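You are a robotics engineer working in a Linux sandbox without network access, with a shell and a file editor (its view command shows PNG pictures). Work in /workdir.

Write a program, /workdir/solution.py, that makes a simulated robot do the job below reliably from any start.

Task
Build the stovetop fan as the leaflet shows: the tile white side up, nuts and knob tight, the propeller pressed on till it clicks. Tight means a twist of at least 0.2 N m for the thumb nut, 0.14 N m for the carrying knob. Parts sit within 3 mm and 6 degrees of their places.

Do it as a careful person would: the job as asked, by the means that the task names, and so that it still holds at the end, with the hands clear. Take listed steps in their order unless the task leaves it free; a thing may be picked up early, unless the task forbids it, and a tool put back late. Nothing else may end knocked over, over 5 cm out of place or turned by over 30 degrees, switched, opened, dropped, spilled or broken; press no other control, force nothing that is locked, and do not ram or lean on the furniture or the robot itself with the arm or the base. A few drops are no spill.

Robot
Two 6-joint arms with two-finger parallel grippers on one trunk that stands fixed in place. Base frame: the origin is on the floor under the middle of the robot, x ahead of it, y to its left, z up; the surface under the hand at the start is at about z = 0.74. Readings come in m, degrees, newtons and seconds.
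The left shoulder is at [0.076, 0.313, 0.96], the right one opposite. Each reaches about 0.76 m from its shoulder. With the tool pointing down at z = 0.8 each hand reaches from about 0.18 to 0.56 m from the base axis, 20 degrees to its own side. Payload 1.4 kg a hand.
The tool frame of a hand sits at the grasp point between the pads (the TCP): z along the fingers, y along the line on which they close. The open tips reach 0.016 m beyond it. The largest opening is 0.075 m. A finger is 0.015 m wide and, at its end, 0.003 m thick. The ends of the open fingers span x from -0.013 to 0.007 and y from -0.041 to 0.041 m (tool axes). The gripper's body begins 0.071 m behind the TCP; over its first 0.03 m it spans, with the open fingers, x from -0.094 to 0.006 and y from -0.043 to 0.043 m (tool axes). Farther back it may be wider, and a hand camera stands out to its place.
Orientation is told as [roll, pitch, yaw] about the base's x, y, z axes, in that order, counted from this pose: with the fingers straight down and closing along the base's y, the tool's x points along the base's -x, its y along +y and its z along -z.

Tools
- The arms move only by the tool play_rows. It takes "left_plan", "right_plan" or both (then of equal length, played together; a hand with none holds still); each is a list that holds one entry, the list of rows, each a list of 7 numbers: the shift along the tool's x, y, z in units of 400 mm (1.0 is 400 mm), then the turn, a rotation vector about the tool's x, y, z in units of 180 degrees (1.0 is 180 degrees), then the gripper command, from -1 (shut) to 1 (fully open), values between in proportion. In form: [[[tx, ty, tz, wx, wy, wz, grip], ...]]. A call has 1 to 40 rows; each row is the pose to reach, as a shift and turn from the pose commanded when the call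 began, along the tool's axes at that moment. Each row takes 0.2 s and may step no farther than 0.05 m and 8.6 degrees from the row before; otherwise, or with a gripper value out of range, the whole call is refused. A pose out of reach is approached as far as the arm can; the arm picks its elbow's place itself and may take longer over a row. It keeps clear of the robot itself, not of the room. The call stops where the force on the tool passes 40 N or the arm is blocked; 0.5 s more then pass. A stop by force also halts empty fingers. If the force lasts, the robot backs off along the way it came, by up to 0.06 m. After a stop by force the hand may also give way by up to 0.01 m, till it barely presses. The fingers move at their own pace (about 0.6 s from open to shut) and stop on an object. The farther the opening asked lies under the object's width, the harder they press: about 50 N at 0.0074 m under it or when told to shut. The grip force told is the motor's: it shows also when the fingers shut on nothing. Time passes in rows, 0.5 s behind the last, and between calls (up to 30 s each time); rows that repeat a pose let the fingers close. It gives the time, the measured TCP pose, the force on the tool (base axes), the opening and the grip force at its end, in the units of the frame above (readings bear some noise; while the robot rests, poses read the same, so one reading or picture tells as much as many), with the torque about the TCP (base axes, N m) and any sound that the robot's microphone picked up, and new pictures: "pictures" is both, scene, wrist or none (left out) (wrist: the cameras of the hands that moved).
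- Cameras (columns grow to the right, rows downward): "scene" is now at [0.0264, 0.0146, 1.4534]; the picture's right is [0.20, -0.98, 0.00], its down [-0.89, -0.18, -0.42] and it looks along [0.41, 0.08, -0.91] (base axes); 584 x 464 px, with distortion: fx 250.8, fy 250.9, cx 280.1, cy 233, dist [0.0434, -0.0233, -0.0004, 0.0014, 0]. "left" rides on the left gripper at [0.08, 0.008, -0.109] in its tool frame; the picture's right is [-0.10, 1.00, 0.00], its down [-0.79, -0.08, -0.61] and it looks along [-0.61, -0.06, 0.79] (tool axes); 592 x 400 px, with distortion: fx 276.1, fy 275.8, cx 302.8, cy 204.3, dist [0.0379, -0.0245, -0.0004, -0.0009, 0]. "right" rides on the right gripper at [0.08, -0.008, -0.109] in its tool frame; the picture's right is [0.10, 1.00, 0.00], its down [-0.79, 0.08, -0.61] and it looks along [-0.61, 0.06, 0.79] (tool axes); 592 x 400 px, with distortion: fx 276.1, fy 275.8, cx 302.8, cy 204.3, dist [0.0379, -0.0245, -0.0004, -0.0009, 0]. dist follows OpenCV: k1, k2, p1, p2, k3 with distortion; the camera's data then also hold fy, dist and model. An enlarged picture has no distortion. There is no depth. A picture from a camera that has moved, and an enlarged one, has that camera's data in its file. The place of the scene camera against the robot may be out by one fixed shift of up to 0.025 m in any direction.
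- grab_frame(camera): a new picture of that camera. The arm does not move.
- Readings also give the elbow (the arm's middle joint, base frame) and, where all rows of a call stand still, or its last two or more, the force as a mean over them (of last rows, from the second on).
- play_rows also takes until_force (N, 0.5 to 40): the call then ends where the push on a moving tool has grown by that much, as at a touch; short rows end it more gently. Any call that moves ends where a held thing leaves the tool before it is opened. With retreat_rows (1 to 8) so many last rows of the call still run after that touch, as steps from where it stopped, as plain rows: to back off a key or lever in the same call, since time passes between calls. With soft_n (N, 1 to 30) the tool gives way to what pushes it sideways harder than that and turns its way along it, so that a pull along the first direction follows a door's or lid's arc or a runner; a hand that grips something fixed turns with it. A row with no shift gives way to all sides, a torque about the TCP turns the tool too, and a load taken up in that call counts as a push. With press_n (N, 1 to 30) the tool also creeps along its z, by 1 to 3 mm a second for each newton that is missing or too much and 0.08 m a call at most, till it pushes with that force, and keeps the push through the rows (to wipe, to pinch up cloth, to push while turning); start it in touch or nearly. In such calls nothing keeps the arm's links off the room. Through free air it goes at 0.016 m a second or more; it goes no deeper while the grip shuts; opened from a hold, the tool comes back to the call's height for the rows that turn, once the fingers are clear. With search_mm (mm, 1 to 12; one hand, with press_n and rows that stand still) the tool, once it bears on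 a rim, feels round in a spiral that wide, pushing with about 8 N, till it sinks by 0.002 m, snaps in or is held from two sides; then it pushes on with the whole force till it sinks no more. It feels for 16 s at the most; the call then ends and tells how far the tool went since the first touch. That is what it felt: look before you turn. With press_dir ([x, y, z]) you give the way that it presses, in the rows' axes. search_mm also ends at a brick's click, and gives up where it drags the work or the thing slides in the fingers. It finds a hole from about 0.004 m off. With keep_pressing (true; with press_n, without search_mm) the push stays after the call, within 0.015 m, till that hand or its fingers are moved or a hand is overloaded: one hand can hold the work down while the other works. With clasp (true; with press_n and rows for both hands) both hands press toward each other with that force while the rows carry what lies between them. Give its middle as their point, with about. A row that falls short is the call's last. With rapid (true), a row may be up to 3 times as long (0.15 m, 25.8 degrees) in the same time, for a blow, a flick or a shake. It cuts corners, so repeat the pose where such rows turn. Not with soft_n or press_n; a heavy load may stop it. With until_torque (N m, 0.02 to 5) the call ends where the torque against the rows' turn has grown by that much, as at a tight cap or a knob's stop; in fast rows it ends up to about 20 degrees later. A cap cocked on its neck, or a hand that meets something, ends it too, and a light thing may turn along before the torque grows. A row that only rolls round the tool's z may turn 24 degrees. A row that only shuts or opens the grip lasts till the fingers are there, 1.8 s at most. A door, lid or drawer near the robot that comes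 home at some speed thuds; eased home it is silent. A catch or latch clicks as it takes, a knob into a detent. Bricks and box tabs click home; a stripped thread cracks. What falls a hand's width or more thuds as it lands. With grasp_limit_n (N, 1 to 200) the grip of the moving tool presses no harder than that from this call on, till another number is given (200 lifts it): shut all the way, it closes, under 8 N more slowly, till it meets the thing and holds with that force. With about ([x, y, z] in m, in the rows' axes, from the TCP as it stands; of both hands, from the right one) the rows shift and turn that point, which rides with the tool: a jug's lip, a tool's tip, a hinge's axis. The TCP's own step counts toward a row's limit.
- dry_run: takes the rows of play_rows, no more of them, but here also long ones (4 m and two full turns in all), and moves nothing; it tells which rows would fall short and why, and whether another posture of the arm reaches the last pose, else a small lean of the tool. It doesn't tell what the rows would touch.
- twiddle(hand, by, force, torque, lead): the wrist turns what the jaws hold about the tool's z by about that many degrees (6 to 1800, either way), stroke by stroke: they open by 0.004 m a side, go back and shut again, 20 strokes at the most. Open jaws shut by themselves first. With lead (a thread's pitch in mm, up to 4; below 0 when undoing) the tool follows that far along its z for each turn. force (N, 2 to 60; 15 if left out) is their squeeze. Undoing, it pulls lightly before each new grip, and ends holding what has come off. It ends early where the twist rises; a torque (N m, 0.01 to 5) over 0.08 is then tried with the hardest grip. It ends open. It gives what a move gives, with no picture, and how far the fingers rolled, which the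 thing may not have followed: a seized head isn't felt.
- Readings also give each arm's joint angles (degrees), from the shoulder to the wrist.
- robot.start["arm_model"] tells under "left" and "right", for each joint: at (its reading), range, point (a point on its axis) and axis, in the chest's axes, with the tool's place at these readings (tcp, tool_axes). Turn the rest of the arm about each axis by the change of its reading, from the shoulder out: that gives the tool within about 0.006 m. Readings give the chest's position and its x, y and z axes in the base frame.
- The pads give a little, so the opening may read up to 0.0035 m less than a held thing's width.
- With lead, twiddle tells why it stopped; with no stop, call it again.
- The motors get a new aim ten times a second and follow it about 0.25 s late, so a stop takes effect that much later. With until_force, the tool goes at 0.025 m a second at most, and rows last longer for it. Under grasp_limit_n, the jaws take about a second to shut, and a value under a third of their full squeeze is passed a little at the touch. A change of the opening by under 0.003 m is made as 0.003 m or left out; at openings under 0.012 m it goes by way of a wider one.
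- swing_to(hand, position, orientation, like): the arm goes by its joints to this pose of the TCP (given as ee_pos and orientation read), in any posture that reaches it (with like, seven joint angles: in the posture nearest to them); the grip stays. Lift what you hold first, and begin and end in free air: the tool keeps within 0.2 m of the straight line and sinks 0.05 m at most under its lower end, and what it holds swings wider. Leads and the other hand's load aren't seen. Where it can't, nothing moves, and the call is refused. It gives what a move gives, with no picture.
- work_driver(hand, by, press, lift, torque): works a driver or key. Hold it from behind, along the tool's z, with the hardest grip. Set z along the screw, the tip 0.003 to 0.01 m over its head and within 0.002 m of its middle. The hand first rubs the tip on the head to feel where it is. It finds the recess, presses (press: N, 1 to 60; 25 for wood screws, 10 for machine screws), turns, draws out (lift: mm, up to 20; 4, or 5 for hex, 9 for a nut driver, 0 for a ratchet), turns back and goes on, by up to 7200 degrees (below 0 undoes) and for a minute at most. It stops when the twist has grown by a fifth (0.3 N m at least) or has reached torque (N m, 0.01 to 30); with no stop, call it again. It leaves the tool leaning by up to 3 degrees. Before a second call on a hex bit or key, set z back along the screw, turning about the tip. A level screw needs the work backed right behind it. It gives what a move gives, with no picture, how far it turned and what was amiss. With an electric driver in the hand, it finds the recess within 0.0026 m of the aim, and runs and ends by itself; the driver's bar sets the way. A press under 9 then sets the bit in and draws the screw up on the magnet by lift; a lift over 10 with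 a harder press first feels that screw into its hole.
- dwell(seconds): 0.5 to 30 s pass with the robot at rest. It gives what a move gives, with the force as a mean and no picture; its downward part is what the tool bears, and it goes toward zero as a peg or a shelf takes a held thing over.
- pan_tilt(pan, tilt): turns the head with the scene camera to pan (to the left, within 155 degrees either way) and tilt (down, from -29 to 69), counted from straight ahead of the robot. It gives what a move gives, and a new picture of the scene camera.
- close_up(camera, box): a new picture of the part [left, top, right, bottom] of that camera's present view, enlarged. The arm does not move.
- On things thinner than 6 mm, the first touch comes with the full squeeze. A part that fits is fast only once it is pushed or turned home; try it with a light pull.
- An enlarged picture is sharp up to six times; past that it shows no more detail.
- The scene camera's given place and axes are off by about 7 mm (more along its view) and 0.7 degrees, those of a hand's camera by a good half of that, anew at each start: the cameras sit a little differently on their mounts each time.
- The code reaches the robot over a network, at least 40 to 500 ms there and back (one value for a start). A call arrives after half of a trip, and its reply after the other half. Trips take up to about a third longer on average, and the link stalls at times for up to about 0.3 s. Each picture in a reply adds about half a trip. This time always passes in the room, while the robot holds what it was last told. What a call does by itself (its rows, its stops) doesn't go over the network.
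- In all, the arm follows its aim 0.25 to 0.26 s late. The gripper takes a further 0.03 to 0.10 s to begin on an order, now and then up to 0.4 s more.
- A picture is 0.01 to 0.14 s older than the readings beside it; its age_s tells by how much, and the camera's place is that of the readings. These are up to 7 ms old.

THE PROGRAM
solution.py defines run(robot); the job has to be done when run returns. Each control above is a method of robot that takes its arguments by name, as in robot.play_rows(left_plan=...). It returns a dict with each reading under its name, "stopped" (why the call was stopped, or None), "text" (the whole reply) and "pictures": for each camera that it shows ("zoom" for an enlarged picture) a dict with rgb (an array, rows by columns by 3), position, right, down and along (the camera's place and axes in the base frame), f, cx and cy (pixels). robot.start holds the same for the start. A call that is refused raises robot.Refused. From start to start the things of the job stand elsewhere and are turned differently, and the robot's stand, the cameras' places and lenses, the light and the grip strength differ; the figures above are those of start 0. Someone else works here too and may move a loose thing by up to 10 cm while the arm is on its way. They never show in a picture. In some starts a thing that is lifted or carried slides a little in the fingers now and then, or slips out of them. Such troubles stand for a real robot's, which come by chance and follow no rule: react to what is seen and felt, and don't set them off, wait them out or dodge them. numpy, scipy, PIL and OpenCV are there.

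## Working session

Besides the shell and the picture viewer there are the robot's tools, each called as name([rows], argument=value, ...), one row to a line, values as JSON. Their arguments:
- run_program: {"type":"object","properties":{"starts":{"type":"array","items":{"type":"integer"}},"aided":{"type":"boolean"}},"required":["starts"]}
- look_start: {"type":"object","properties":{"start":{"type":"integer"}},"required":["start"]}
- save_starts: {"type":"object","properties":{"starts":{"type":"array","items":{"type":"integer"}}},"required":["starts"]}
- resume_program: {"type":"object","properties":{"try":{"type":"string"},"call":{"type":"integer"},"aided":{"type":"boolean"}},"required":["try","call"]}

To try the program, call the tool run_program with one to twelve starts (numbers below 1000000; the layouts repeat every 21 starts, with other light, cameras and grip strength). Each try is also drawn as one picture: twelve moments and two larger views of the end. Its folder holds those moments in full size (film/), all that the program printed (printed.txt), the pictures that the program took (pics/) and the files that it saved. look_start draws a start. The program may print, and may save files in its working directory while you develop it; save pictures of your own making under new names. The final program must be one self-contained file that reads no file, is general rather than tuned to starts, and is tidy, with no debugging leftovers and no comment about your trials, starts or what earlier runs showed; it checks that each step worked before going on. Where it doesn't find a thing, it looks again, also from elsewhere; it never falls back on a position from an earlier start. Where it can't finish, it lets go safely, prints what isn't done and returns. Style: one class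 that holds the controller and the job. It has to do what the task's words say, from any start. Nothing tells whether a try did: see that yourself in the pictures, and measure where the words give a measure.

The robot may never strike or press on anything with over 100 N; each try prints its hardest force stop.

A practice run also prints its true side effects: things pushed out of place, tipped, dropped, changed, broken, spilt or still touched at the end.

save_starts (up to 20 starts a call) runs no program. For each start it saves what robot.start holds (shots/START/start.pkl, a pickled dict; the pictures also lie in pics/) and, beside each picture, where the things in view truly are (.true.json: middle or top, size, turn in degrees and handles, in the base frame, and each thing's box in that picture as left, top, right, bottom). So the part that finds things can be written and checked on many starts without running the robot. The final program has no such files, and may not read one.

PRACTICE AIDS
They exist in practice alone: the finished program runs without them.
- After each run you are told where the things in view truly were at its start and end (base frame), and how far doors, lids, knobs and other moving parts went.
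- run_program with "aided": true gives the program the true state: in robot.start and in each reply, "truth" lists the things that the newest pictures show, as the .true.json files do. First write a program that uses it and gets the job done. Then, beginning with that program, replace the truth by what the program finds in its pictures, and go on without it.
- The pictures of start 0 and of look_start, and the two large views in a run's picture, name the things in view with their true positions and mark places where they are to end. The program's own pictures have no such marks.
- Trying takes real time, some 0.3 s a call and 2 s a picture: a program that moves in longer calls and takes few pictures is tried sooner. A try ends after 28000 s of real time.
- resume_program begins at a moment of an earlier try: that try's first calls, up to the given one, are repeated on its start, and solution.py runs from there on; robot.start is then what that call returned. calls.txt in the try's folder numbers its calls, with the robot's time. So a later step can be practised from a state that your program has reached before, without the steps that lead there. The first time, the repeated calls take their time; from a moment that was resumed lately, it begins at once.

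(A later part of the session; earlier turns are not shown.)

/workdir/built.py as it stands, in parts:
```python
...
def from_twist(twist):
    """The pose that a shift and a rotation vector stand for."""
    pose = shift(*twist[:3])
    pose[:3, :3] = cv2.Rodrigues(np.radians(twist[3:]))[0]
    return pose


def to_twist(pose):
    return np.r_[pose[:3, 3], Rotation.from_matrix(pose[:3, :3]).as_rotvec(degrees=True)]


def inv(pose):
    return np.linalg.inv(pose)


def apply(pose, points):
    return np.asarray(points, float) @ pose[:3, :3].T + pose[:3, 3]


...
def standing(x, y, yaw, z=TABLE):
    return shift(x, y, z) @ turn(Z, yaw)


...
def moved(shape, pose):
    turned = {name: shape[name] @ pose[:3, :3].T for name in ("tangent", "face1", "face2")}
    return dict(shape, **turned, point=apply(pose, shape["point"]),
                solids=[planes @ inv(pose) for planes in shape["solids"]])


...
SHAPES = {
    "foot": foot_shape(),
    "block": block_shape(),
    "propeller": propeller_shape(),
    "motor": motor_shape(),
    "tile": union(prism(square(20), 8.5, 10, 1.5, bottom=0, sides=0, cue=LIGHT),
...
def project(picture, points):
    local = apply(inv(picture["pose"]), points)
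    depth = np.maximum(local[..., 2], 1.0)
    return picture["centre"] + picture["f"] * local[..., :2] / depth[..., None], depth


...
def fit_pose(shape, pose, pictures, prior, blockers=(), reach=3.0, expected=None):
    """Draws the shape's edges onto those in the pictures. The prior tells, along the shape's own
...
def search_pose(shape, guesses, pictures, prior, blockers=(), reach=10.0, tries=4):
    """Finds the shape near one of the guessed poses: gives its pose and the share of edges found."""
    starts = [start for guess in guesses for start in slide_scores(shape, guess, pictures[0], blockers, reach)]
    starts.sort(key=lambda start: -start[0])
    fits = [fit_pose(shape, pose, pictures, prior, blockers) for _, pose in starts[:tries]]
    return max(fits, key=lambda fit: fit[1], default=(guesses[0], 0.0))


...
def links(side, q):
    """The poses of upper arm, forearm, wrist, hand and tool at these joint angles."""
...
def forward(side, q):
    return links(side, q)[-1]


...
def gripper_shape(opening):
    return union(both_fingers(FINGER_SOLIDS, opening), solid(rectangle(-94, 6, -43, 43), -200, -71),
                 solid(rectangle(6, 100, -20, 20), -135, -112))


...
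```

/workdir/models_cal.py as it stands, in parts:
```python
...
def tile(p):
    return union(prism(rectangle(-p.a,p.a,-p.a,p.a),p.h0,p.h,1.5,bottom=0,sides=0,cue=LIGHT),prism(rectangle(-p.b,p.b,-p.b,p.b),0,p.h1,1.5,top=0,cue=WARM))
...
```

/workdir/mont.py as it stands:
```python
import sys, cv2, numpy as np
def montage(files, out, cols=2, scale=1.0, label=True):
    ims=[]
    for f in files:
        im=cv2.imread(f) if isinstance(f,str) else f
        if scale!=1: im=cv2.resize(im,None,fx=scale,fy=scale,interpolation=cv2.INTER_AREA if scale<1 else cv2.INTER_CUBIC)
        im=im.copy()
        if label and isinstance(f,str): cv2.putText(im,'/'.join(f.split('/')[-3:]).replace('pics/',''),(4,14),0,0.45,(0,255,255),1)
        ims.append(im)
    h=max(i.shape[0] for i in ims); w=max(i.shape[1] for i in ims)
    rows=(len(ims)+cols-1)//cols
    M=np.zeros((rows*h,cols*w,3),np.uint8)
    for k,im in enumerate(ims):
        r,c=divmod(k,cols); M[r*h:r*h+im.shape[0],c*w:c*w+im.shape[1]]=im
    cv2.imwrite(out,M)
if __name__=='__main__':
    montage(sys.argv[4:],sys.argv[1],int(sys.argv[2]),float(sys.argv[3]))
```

run_program(starts=[0,3,5,9,12,14,16], aided=true)

```text
start 0: the program ran to its end; ended at 114 s after 56 calls; force stops 0; side effects: none; picture: runs/011_start0/film.png
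truly, at the start (base frame, m): fan foot middle [0.605, 0.02, 0.791], turned -178.0 degrees; round thermometer middle [0.696, 0.173, 0.747], turned -50.0 degrees; thermo tile middle [0.322, 0.418, 0.745], turned -35.0 degrees; finned block middle [0.577, 0.395, 0.79], turned 45.0 degrees; fan motor middle [0.361, 0.083, 0.755], turned -63.0 degrees; insulating spacer middle [0.545, 0.228, 0.745], turned -2.0 degrees; insulating spacer middle [0.414, 0.299, 0.745], turned -24.0 degrees; thumb nut middle [0.404, -0.087, 0.747], turned 116.0 degrees; thumb nut middle [0.371, -0.225, 0.747], turned -102.0 degrees; carrying knob middle [0.753, 0.48, 0.754], turned -85.0 degrees; propeller middle [0.512, -0.232, 0.755], turned -3.0 degrees
truly, at the end (base frame, m): fan foot middle [0.605, 0.02, 0.791], turned -178.0 degrees; round thermometer middle [0.696, 0.173, 0.747], turned -50.0 degrees; thermo tile middle [0.322, 0.418, 0.745], turned -35.0 degrees; finned block middle [0.577, 0.395, 0.79], turned 45.0 degrees; fan motor middle [0.361, 0.083, 0.755], turned -63.0 degrees; insulating spacer middle [0.545, 0.228, 0.745], turned -2.0 degrees; insulating spacer middle [0.414, 0.299, 0.745], turned -24.0 degrees; thumb nut middle [0.404, -0.087, 0.747], turned 116.0 degrees; thumb nut middle [0.371, -0.225, 0.747], turned -102.0 degrees; carrying knob middle [0.753, 0.48, 0.754], turned -85.0 degrees; propeller middle [0.512, -0.232, 0.755], turned -3.0 degrees; clay pot middle [0.878, 0.66, 0.782], turned -90.0 degrees
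left [ 1.21 -2.36  0.99  0.08 -0.17  0.15]
right [ 1.52  1.73 13.9  -0.11  0.24  0.19]
setback the left arm finds no free way

start 3: the program ran to its end; ended at 200 s after 86 calls; force stops 0; side effects: none; picture: runs/011_start3/film.png
truly, at the start (base frame, m): fan foot middle [0.617, -0.009, 0.791], turned 105.0 degrees; round thermometer middle [0.507, 0.334, 0.747], turned -176.0 degrees; thermo tile middle [0.439, -0.01, 0.745], turned -153.0 degrees; finned block middle [0.513, 0.18, 0.79], turned -85.0 degrees; fan motor middle [0.487, -0.082, 0.755], turned -97.0 degrees; insulating spacer middle [0.458, 0.406, 0.745], turned 68.0 degrees; insulating spacer middle [0.658, 0.314, 0.745], turned 132.0 degrees; thumb nut middle [0.361, -0.029, 0.747], turned 6.0 degrees; thumb nut middle [0.44, -0.381, 0.747], turned -153.0 degrees; carrying knob middle [0.597, 0.168, 0.754], turned -151.0 degrees; propeller middle [0.57, -0.27, 0.755], turned 83.0 degrees
truly, at the end (base frame, m): fan foot middle [0.617, -0.009, 0.791], turned 105.0 degrees; round thermometer middle [0.507, 0.334, 0.747], turned -176.0 degrees; thermo tile middle [0.439, -0.01, 0.745], turned -153.0 degrees; finned block middle [0.513, 0.18, 0.79], turned -85.0 degrees; fan motor middle [0.487, -0.082, 0.755], turned -97.0 degrees; insulating spacer middle [0.458, 0.406, 0.745], turned 68.0 degrees; insulating spacer middle [0.658, 0.314, 0.745], turned 132.0 degrees; thumb nut middle [0.361, -0.029, 0.747], turned 6.0 degrees; thumb nut middle [0.44, -0.381, 0.747], turned -153.0 degrees; carrying knob middle [0.597, 0.168, 0.754], turned -151.0 degrees; propeller middle [0.57, -0.27, 0.755], turned 83.0 degrees
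left [ 3.   -0.77  2.78  0.21  0.12  0.02]
right [-0.32 -1.96 -6.53 -0.03 -0.07  0.15]

start 5: the program ran to its end; ended at 173 s after 86 calls; force stops 0; side effects: none; picture: runs/011_start5/film.png
truly, at the start (base frame, m): fan foot middle [0.544, -0.114, 0.791], turned -98.0 degrees; round thermometer middle [0.675, -0.061, 0.747], turned -18.0 degrees; thermo tile middle [0.55, 0.313, 0.745], turned 97.0 degrees; finned block middle [0.736, 0.172, 0.79], turned -101.0 degrees; fan motor middle [0.513, -0.245, 0.755], turned -71.0 degrees; insulating spacer middle [0.465, 0.054, 0.745], turned 142.0 degrees; insulating spacer middle [0.393, 0.096, 0.745], turned -37.0 degrees; thumb nut middle [0.394, -0.095, 0.747], turned -74.0 degrees; thumb nut middle [0.696, -0.179, 0.747], turned -12.0 degrees; carrying knob middle [0.482, 0.348, 0.754], turned 44.0 degrees; propeller middle [0.536, -0.502, 0.755], turned 27.0 degrees
truly, at the end (base frame, m): fan foot middle [0.544, -0.114, 0.791], turned -98.0 degrees; round thermometer middle [0.675, -0.061, 0.747], turned -18.0 degrees; thermo tile middle [0.55, 0.313, 0.745], turned 97.0 degrees; finned block middle [0.736, 0.172, 0.79], turned -101.0 degrees; fan motor middle [0.513, -0.245, 0.755], turned -71.0 degrees; insulating spacer middle [0.465, 0.054, 0.745], turned 142.0 degrees; insulating spacer middle [0.393, 0.096, 0.745], turned -37.0 degrees; thumb nut middle [0.394, -0.095, 0.747], turned -74.0 degrees; thumb nut middle [0.696, -0.179, 0.747], turned -12.0 degrees; carrying knob middle [0.482, 0.348, 0.754], turned 44.0 degrees; propeller middle [0.536, -0.502, 0.755], turned 27.0 degrees
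left [ 3.22 -2.61 -9.17 -0.03 -0.    0.06]
right [-0.8   4.96 -2.9   0.14  0.15 -0.25]

start 9: the program ran to its end; ended at 73 s after 40 calls; force stops 0; side effects: none; picture: runs/011_start9/film.png
truly, at the start (base frame, m): fan foot middle [0.523, -0.111, 0.791], turned 174.0 degrees; round thermometer middle [0.268, 0.156, 0.747], turned 48.0 degrees; thermo tile middle [0.448, 0.078, 0.745], turned 49.0 degrees; finned block middle [0.499, 0.37, 0.79], turned -145.0 degrees; fan motor middle [0.41, -0.233, 0.755], turned -77.0 degrees; insulating spacer middle [0.409, -0.013, 0.745], turned 26.0 degrees; insulating spacer middle [0.445, 0.162, 0.745], turned -119.0 degrees; thumb nut middle [0.604, -0.277, 0.747], turned 68.0 degrees; thumb nut middle [0.454, -0.399, 0.747], turned 133.0 degrees; carrying knob middle [0.607, 0.121, 0.754], turned 156.0 degrees; propeller middle [0.571, -0.43, 0.755], turned -89.0 degrees
truly, at the end (base frame, m): fan foot middle [0.523, -0.111, 0.791], turned 174.0 degrees; round thermometer middle [0.268, 0.156, 0.747], turned 48.0 degrees; thermo tile middle [0.448, 0.078, 0.745], turned 49.0 degrees; finned block middle [0.499, 0.37, 0.79], turned -145.0 degrees; fan motor middle [0.41, -0.233, 0.755], turned -77.0 degrees; insulating spacer middle [0.409, -0.013, 0.745], turned 26.0 degrees; insulating spacer middle [0.445, 0.162, 0.745], turned -119.0 degrees; thumb nut middle [0.604, -0.277, 0.747], turned 68.0 degrees; thumb nut middle [0.454, -0.399, 0.747], turned 133.0 degrees; carrying knob middle [0.607, 0.121, 0.754], turned 156.0 degrees; propeller middle [0.571, -0.43, 0.755], turned -89.0 degrees
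left [0.04 0.24 5.85 0.33 0.27 0.32]
right [-3.34  2.35 10.71  0.56 -0.13 -0.27]
setback the left arm finds no free way

start 12: the program ran to its end; ended at 185 s after 86 calls; force stops 0; side effects: none; picture: runs/011_start12/film.png
truly, at the start (base frame, m): fan foot middle [0.562, 0.116, 0.791], turned 84.0 degrees; round thermometer middle [0.568, -0.069, 0.747], turned 101.0 degrees; thermo tile middle [0.444, 0.334, 0.745], turned 161.0 degrees; finned block middle [0.534, 0.302, 0.79], turned -79.0 degrees; fan motor middle [0.466, -0.032, 0.755], turned -64.0 degrees; insulating spacer middle [0.642, 0.436, 0.745], turned -53.0 degrees; insulating spacer middle [0.417, 0.046, 0.745], turned 29.0 degrees; thumb nut middle [0.39, -0.29, 0.747], turned 2.0 degrees; thumb nut middle [0.66, -0.119, 0.747], turned -58.0 degrees; carrying knob middle [0.573, 0.423, 0.754], turned -103.0 degrees; propeller middle [0.524, -0.253, 0.755], turned 163.0 degrees
truly, at the end (base frame, m): fan foot middle [0.562, 0.116, 0.791], turned 84.0 degrees; round thermometer middle [0.568, -0.069, 0.747], turned 101.0 degrees; thermo tile middle [0.444, 0.334, 0.745], turned 161.0 degrees; finned block middle [0.534, 0.302, 0.79], turned -79.0 degrees; fan motor middle [0.466, -0.032, 0.755], turned -64.0 degrees; insulating spacer middle [0.642, 0.436, 0.745], turned -53.0 degrees; insulating spacer middle [0.384, 0.004, 0.745], turned 29.0 degrees; thumb nut middle [0.39, -0.29, 0.747], turned 2.0 degrees; thumb nut middle [0.66, -0.119, 0.747], turned -58.0 degrees; carrying knob middle [0.573, 0.423, 0.754], turned -103.0 degrees; propeller middle [0.524, -0.253, 0.755], turned 163.0 degrees
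left [-2.54  3.42  3.24 -0.11 -0.01 -0.08]
right [-3.4  -1.82 -7.88 -0.07  0.26  0.3 ]

start 14: the program ran to its end; ended at 58 s after 36 calls; force stops 0; side effects: none; picture: runs/011_start14/film.png
truly, at the start (base frame, m): fan foot middle [0.503, 0.031, 0.791], turned 105.0 degrees; round thermometer middle [0.485, -0.194, 0.747], turned 134.0 degrees; thermo tile middle [0.472, 0.169, 0.745], turned 41.0 degrees; finned block middle [0.652, 0.336, 0.79], turned 82.0 degrees; fan motor middle [0.491, -0.117, 0.755], turned -108.0 degrees; insulating spacer middle [0.285, 0.17, 0.745], turned 112.0 degrees; insulating spacer middle [0.397, 0.21, 0.745], turned -105.0 degrees; thumb nut middle [0.372, -0.277, 0.747], turned -66.0 degrees; thumb nut middle [0.388, -0.094, 0.747], turned 128.0 degrees; carrying knob middle [0.38, 0.287, 0.754], turned -158.0 degrees; propeller middle [0.631, -0.239, 0.755], turned -78.0 degrees
truly, at the end (base frame, m): fan foot middle [0.503, 0.031, 0.791], turned 105.0 degrees; round thermometer middle [0.485, -0.194, 0.747], turned 134.0 degrees; thermo tile middle [0.472, 0.169, 0.745], turned 41.0 degrees; finned block middle [0.652, 0.336, 0.79], turned 82.0 degrees; fan motor middle [0.491, -0.117, 0.755], turned -108.0 degrees; insulating spacer middle [0.285, 0.17, 0.745], turned 112.0 degrees; insulating spacer middle [0.397, 0.21, 0.745], turned -105.0 degrees; thumb nut middle [0.372, -0.277, 0.747], turned -66.0 degrees; thumb nut middle [0.388, -0.094, 0.747], turned 128.0 degrees; carrying knob middle [0.38, 0.287, 0.754], turned -158.0 degrees; propeller middle [0.631, -0.239, 0.755], turned -78.0 degrees
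left [-0.88 -4.64  9.11  0.14 -0.08  0.1 ]
right [-0.87 -1.65 -1.02 -0.05  0.14  0.06]
setback the left arm finds no free way

start 16: the program ran to its end; ended at 176 s after 86 calls; force stops 0; side effects: none; picture: runs/011_start16/film.png
truly, at the start (base frame, m): fan foot middle [0.412, 0.128, 0.791], turned -35.0 degrees; round thermometer middle [0.457, 0.362, 0.747], turned 119.0 degrees; thermo tile middle [0.762, 0.379, 0.745], turned -59.0 degrees; finned block middle [0.62, 0.158, 0.79], turned 179.0 degrees; fan motor middle [0.401, -0.014, 0.755], turned -62.0 degrees; insulating spacer middle [0.664, 0.273, 0.745], turned -164.0 degrees; insulating spacer middle [0.533, 0.353, 0.745], turned -90.0 degrees; thumb nut middle [0.458, -0.09, 0.747], turned 153.0 degrees; thumb nut middle [0.531, -0.249, 0.747], turned 81.0 degrees; carrying knob middle [0.5, 0.5, 0.754], turned -60.0 degrees; propeller middle [0.728, -0.3, 0.755], turned -96.0 degrees
truly, at the end (base frame, m): fan foot middle [0.412, 0.128, 0.791], turned -35.0 degrees; round thermometer middle [0.457, 0.362, 0.747], turned 119.0 degrees; thermo tile middle [0.762, 0.379, 0.745], turned -59.0 degrees; finned block middle [0.62, 0.158, 0.79], turned 179.0 degrees; fan motor middle [0.401, -0.014, 0.755], turned -62.0 degrees; insulating spacer middle [0.664, 0.273, 0.745], turned -164.0 degrees; insulating spacer middle [0.533, 0.353, 0.745], turned -90.0 degrees; thumb nut middle [0.458, -0.09, 0.747], turned 153.0 degrees; thumb nut middle [0.531, -0.249, 0.747], turned 81.0 degrees; carrying knob middle [0.5, 0.5, 0.754], turned -60.0 degrees; propeller middle [0.728, -0.3, 0.755], turned -96.0 degrees
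left [ 1.3  -2.49 -0.35  0.04  0.22 -0.28]
right [ 4.73 -2.88 -2.74  0.06  0.09  0.27]
```

```bash
cd /workdir; cat > t.py <<'E'
from built import *; import pickle,glob
from mont import montage
ims=[]
for f in sorted(glob.glob('runs/01[01]_*/log.pkl')):
    D=pickle.load(open(f,'rb'));print(f,len(D['foot']),[p['kind'][:3] for p in D['parts']])
    ims+=[(255*(p['pic']['image'][:,:,::-1]/255.)**.7).astype(np.uint8) for p in D['parts'] if p['kind']=='propeller']
montage(ims[:9],'tmp/m.png',3,.9)
E
python3 t.py
```

```text
runs/010_start1/log.pkl 10 ['spa', 'til', 'til', 'spa', 'spa', 'blo', 'blo', 'kno', 'kno', 'the', 'the', 'mot', 'mot', 'nut', 'nut', 'nut', 'nut', 'pro', 'pro', 'pro', 'pro']
runs/011_start0/log.pkl 5 ['mot', 'mot', 'the', 'the', 'spa', 'spa', 'spa', 'spa', 'blo', 'blo', 'til', 'til', 'kno']
runs/011_start12/log.pkl 10 ['spa', 'spa', 'blo', 'blo', 'til', 'til', 'kno', 'kno', 'spa', 'spa', 'mot', 'mot', 'the', 'the', 'nut', 'nut', 'pro', 'pro', 'pro', 'pro', 'nut', 'nut']
runs/011_start14/log.pkl 5 ['til', 'til', 'spa']
runs/011_start16/log.pkl 10 ['blo', 'blo', 'spa', 'spa', 'spa', 'spa', 'the', 'the', 'til', 'til', 'kno', 'kno', 'mot', 'mot', 'nut', 'nut', 'nut', 'nut', 'pro', 'pro', 'pro', 'pro']
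runs/011_start3/log.pkl 10 ['kno', 'kno', 'blo', 'blo', 'spa', 'spa', 'the', 'the', 'spa', 'spa', 'til', 'til', 'nut', 'nut', 'mot', 'mot', 'pro', 'pro', 'pro', 'pro', 'nut', 'nut']
runs/011_start5/log.pkl 10 ['spa', 'spa', 'spa', 'spa', 'blo', 'blo', 'til', 'til', 'kno', 'kno', 'the', 'the', 'nut', 'nut', 'nut', 'nut', 'mot', 'mot', 'pro', 'pro', 'pro', 'pro']
runs/011_start9/log.pkl 5 ['til', 'til', 'kno', 'kno', 'the']
```

View /workdir/tmp/m.png

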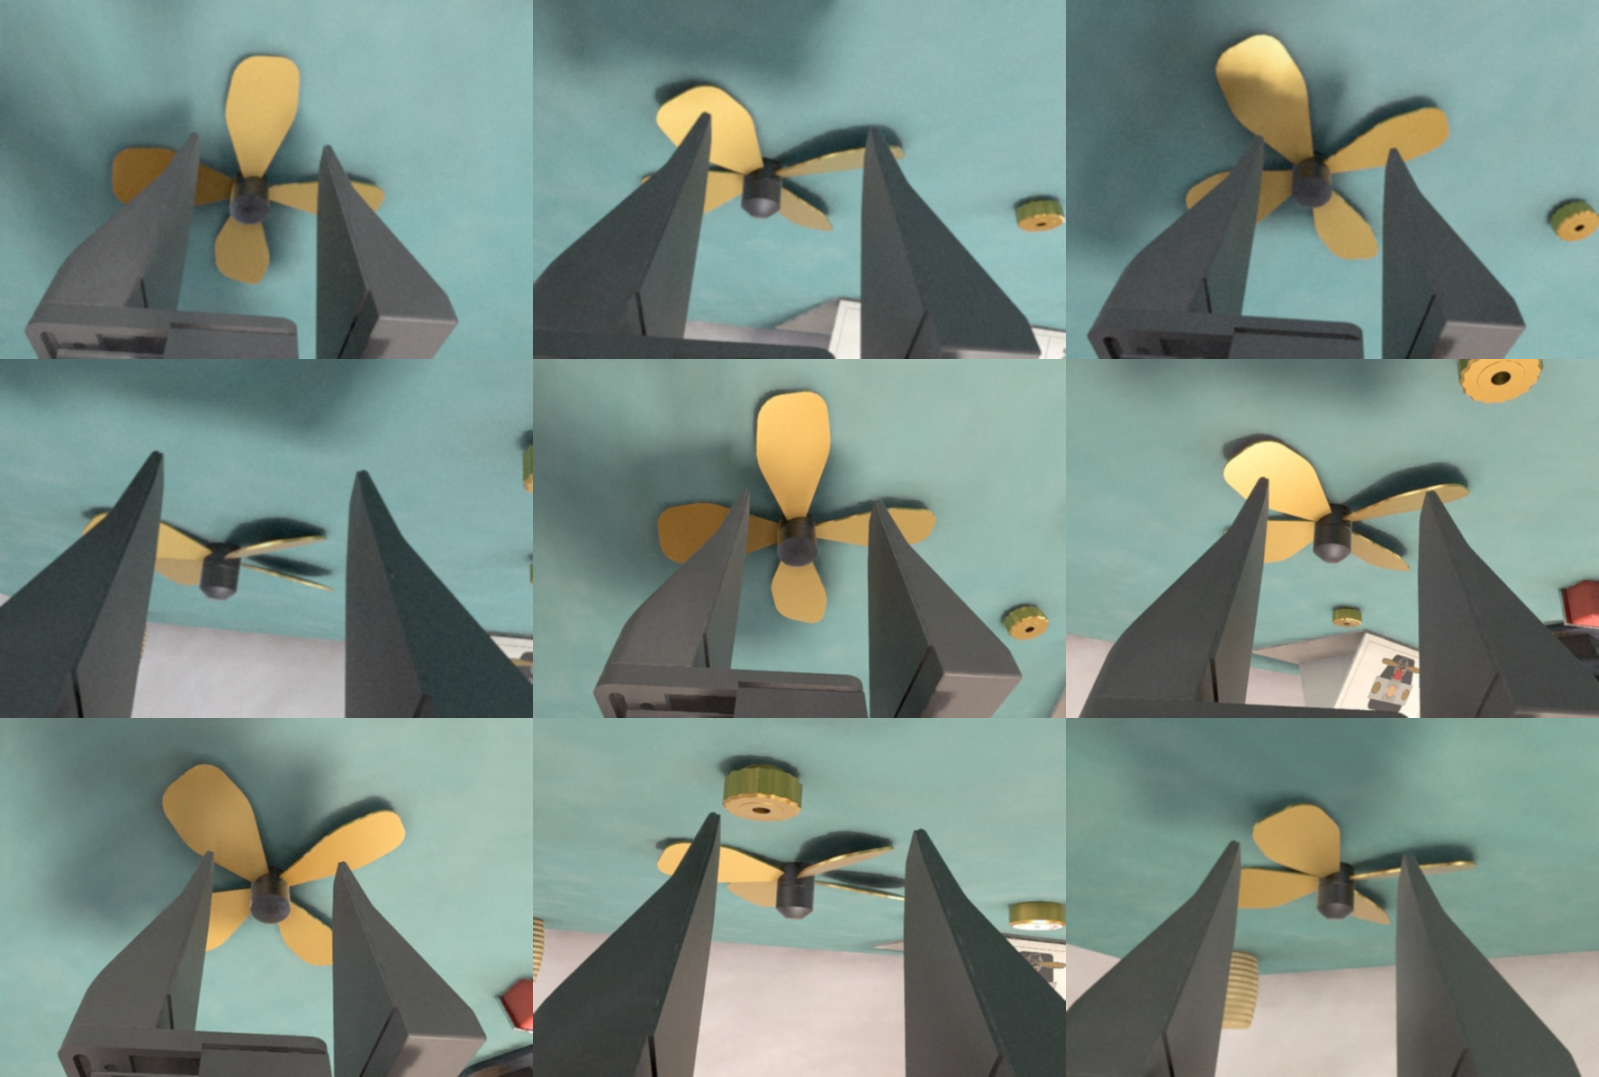

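```bash
cd /workdir; cat > cal1.py <<'E'
from built import *; import pickle,glob,time
np.set_printoptions(precision=2,suppress=True,linewidth=200)
def big(p): return dict(p,image=p['image'].astype(np.float32))
O={}
for f in sorted(glob.glob('runs/01[01]_*/log.pkl')):
    D=pickle.load(open(f,'rb'));obs=[];t0=time.time()
    for v in D['foot']:
        pic=big(v['pic']);c=pic['pose'];tool=c@inv(v['mount']);bl=moved(gripper_shape(v['width']),tool)['solids'][:-1]
        G=[v['truth']@from_twist([0,0,0,0,0,g]) for g in(-5,0,5)]
        pose,q=search_pose(SHAPES['foot'],G,[pic],[20,20,20,5,5,5],bl,reach=25,tries=6)
        pose,q=fit_pose(SHAPES['foot'],pose,[pic],[20,20,20,5,5,5],bl)
        obs.append(dict(side=v['side'],q=v['q'],mount=v['mount'],seen=inv(c)@pose,quality=q,truth=v['truth']))
    print(f,np.array([o['quality'] for o in obs]),round(time.time()-t0,1));O[f]=obs
pickle.dump(O,open('tmp/O.pkl','wb'))
E
python3 cal1.py; cat > cal2.py <<'E'
from built import *; import pickle
np.set_printoptions(precision=2,suppress=True,linewidth=200)
O=pickle.load(open('tmp/O.pkl','rb'))
def levers(side,q):
    u,f,w,h,t=links(side,q);c=apply(t,[-44,0,-110]);ax=u[:3,1]
    return np.array([np.cross(c-a[:3,3],-Z)@ax for a in (u,f,w)])/500
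def res(x,obs,sag):
    r=[]
    for o in obs:
        off=x[3:9] if o['side']=='left' else x[9:15];q=o['q']+off;q[1:4]+=sag*levers(o['side'],o['q'])
        r.append(to_twist(inv(o['truth']@standing(*x[:3],0))@forward(o['side'],q)@o['mount']@o['seen']))
    return np.array(r)
def solve(obs,sag):
    s=least_squares(lambda x:np.r_[(res(x,obs,sag)/[1,1,1,.25,.25,.25]).ravel(),x[:3]/50,x[3:]/np.tile([1.5,1.5,1.5,3,3,4],2)],np.zeros(15),loss='soft_l1')
    return s
OO={k:[o for o in v if o['quality']>.55] for k,v in O.items()}
for sag in ([0,0,0],[1,0,0],[1,1,0],[2,1,0],[1,1,1],[1,1,3],[2,2,0]):
    print(sag,np.array([solve(v,np.array(sag)).cost for v in OO.values()]))
for k,v in OO.items():
    s=solve(v,np.array([1,1,0]));print(k[5:16],s.x[:3],s.x[3:9],s.x[9:],'rms',res(s.x,v,np.array([1,1,0])).std(0))
E
python3 cal2.py
```

```text
runs/010_start1/log.pkl [0.67 0.74 0.81 0.73 0.48 0.7  0.73 0.57 0.7  0.67] 3.7
runs/011_start0/log.pkl [0.63 0.63 0.63 0.71 0.69] 1.7
runs/011_start12/log.pkl [0.72 0.77 0.64 0.77 0.6  0.66 0.8  0.68 0.7  0.76] 3.3
runs/011_start14/log.pkl [0.8  0.68 0.69 0.81 0.71] 1.8
runs/011_start16/log.pkl [0.7  0.77 0.69 0.74 0.71 0.71 0.71 0.65 0.69 0.65] 3.7
runs/011_start3/log.pkl [0.81 0.75 0.71 0.65 0.68 0.65 0.75 0.67 0.75 0.63] 3.4
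runs/011_start5/log.pkl [0.7  0.75 0.61 0.64 0.58 0.73 0.73 0.67 0.78 0.79] 3.2
runs/011_start9/log.pkl [0.57 0.67 0.62 0.74 0.73] 1.6
[0, 0, 0] [28.51  9.15 16.17  7.64 26.09 15.28 30.1   9.71]
[1, 0, 0] [31.23 10.26 17.98  7.33 29.48 14.56 29.02  9.95]
[1, 1, 0] [30.14 10.38 17.21  7.1  28.14 14.74 29.42 10.  ]
[2, 1, 0] [34.21 12.13 21.43  7.95 32.76 16.24 29.63 11.32]
[1, 1, 1] [28.09 10.45 16.    6.58 26.17 14.65 29.64 10.06]
[1, 1, 3] [25.87 10.75 14.33  6.22 23.64 14.8  30.63 10.37]
[2, 2, 0] [33.04 12.32 20.68  7.62 31.36 16.48 30.11 11.43]
010_start1/ [ -4.91 -14.37   0.54] [-0.01 -1.36  1.18  1.41 -1.29  2.87] [ 0.08 -0.22  0.03  2.35 -0.3  -6.77] rms [0.75 1.45 0.86 0.35 0.46 0.31]
011_start0/ [ 6.91 -7.05  0.47] [ 0.02 -0.94 -0.29  2.07  1.94 -3.11] [0. 0. 0. 0. 0. 0.] rms [0.74 0.73 1.11 0.23 0.1  0.36]
011_start12 [ 2.22 -1.32 -0.1 ] [-0.02 -1.63  0.61 -1.28  0.4  -0.02] [-0.11 -1.19  0.03 -1.1  -0.42 -0.38] rms [0.91 0.9  0.9  0.23 0.22 0.15]
011_start14 [  2.51 -15.95   0.1 ] [ 0.1  -1.47 -0.09 -3.15  1.74 -3.19] [0. 0. 0. 0. 0. 0.] rms [0.44 1.03 0.67 0.15 0.15 0.13]
011_start16 [0.56 2.89 0.14] [-0.44 -1.97  0.89 -1.41  0.1  -0.31] [ 1.   -1.54  0.64 -2.08  1.5   1.1 ] rms [1.41 1.03 0.71 0.38 0.3  0.21]
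011_start3/ [-2.13 -7.24  0.51] [-0.17 -1.17 -0.52 -1.13  0.13  0.9 ] [-0.36 -1.12 -0.68 -1.07 -0.7  -0.35] rms [0.29 0.41 1.28 0.52 0.14 0.09]
011_start5/ [ 5.13 -2.16 -0.57] [-0.26 -0.43 -1.19  0.87 -1.13 -0.85] [ 0.15 -1.16 -0.1   0.61  1.23 -0.64] rms [0.75 0.49 1.4  0.34 0.45 0.37]
011_start9/ [ 3.96 -5.05 -0.07] [ 0.02 -1.04 -0.22  1.71  1.58 -3.01] [0. 0. 0. 0. 0. 0.] rms [0.41 0.59 0.55 0.62 0.17 0.17]
```

```bash
cd /workdir; cat > views.py <<'E'
from built import *; import pickle,glob
np.set_printoptions(precision=2,suppress=True,linewidth=200)
exec(open('cal2.py').read().split('OO=')[0])
V=[]
for f,obs in O.items():
    x=solve([o for o in obs if o['quality']>.55],np.zeros(3)).x;D=pickle.load(open(f,'rb'))
    for v in D['parts']+[dict(v,kind='foot') for v in D['foot']]:
        tool=forward(v['side'],v['q']+(x[3:9] if v['side']=='left' else x[9:]))
        V.append(dict(name=v['kind'],run=f,pics=[dict(v['pic'],pose=tool@v['mount'])],truth=v['truth'],blockers=moved(gripper_shape(v['width']),tool)['solids'][:-1]))
pickle.dump(V,open('tmp/V2.pkl','wb'))
from mont import montage
ims=[]
for n,k,h,z in (('propeller',6,35,15),('knob',3,28,14),('thermometer',3,28,7),('tile',3,35,5),('spacer',3,20,5),('motor',6,32,15)):
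    for v in [v for v in V if v['name']==n][1::2][:k]:
        p=v['pics'][0];u,d=project(p,apply(v['truth'],[0,-18*(n=='motor'),z]));s=int(h*p['f']/d)
        ims.append(cv2.resize((255*(cv2.getRectSubPix(p['image'],(2*s,2*s),tuple(map(float,u)))[:,:,::-1]/255.)**.6).astype(np.uint8),(260,260),interpolation=cv2.INTER_CUBIC))
montage(ims,'tmp/m.png',6)
E
python3 views.py
```

```text
(no output)
```

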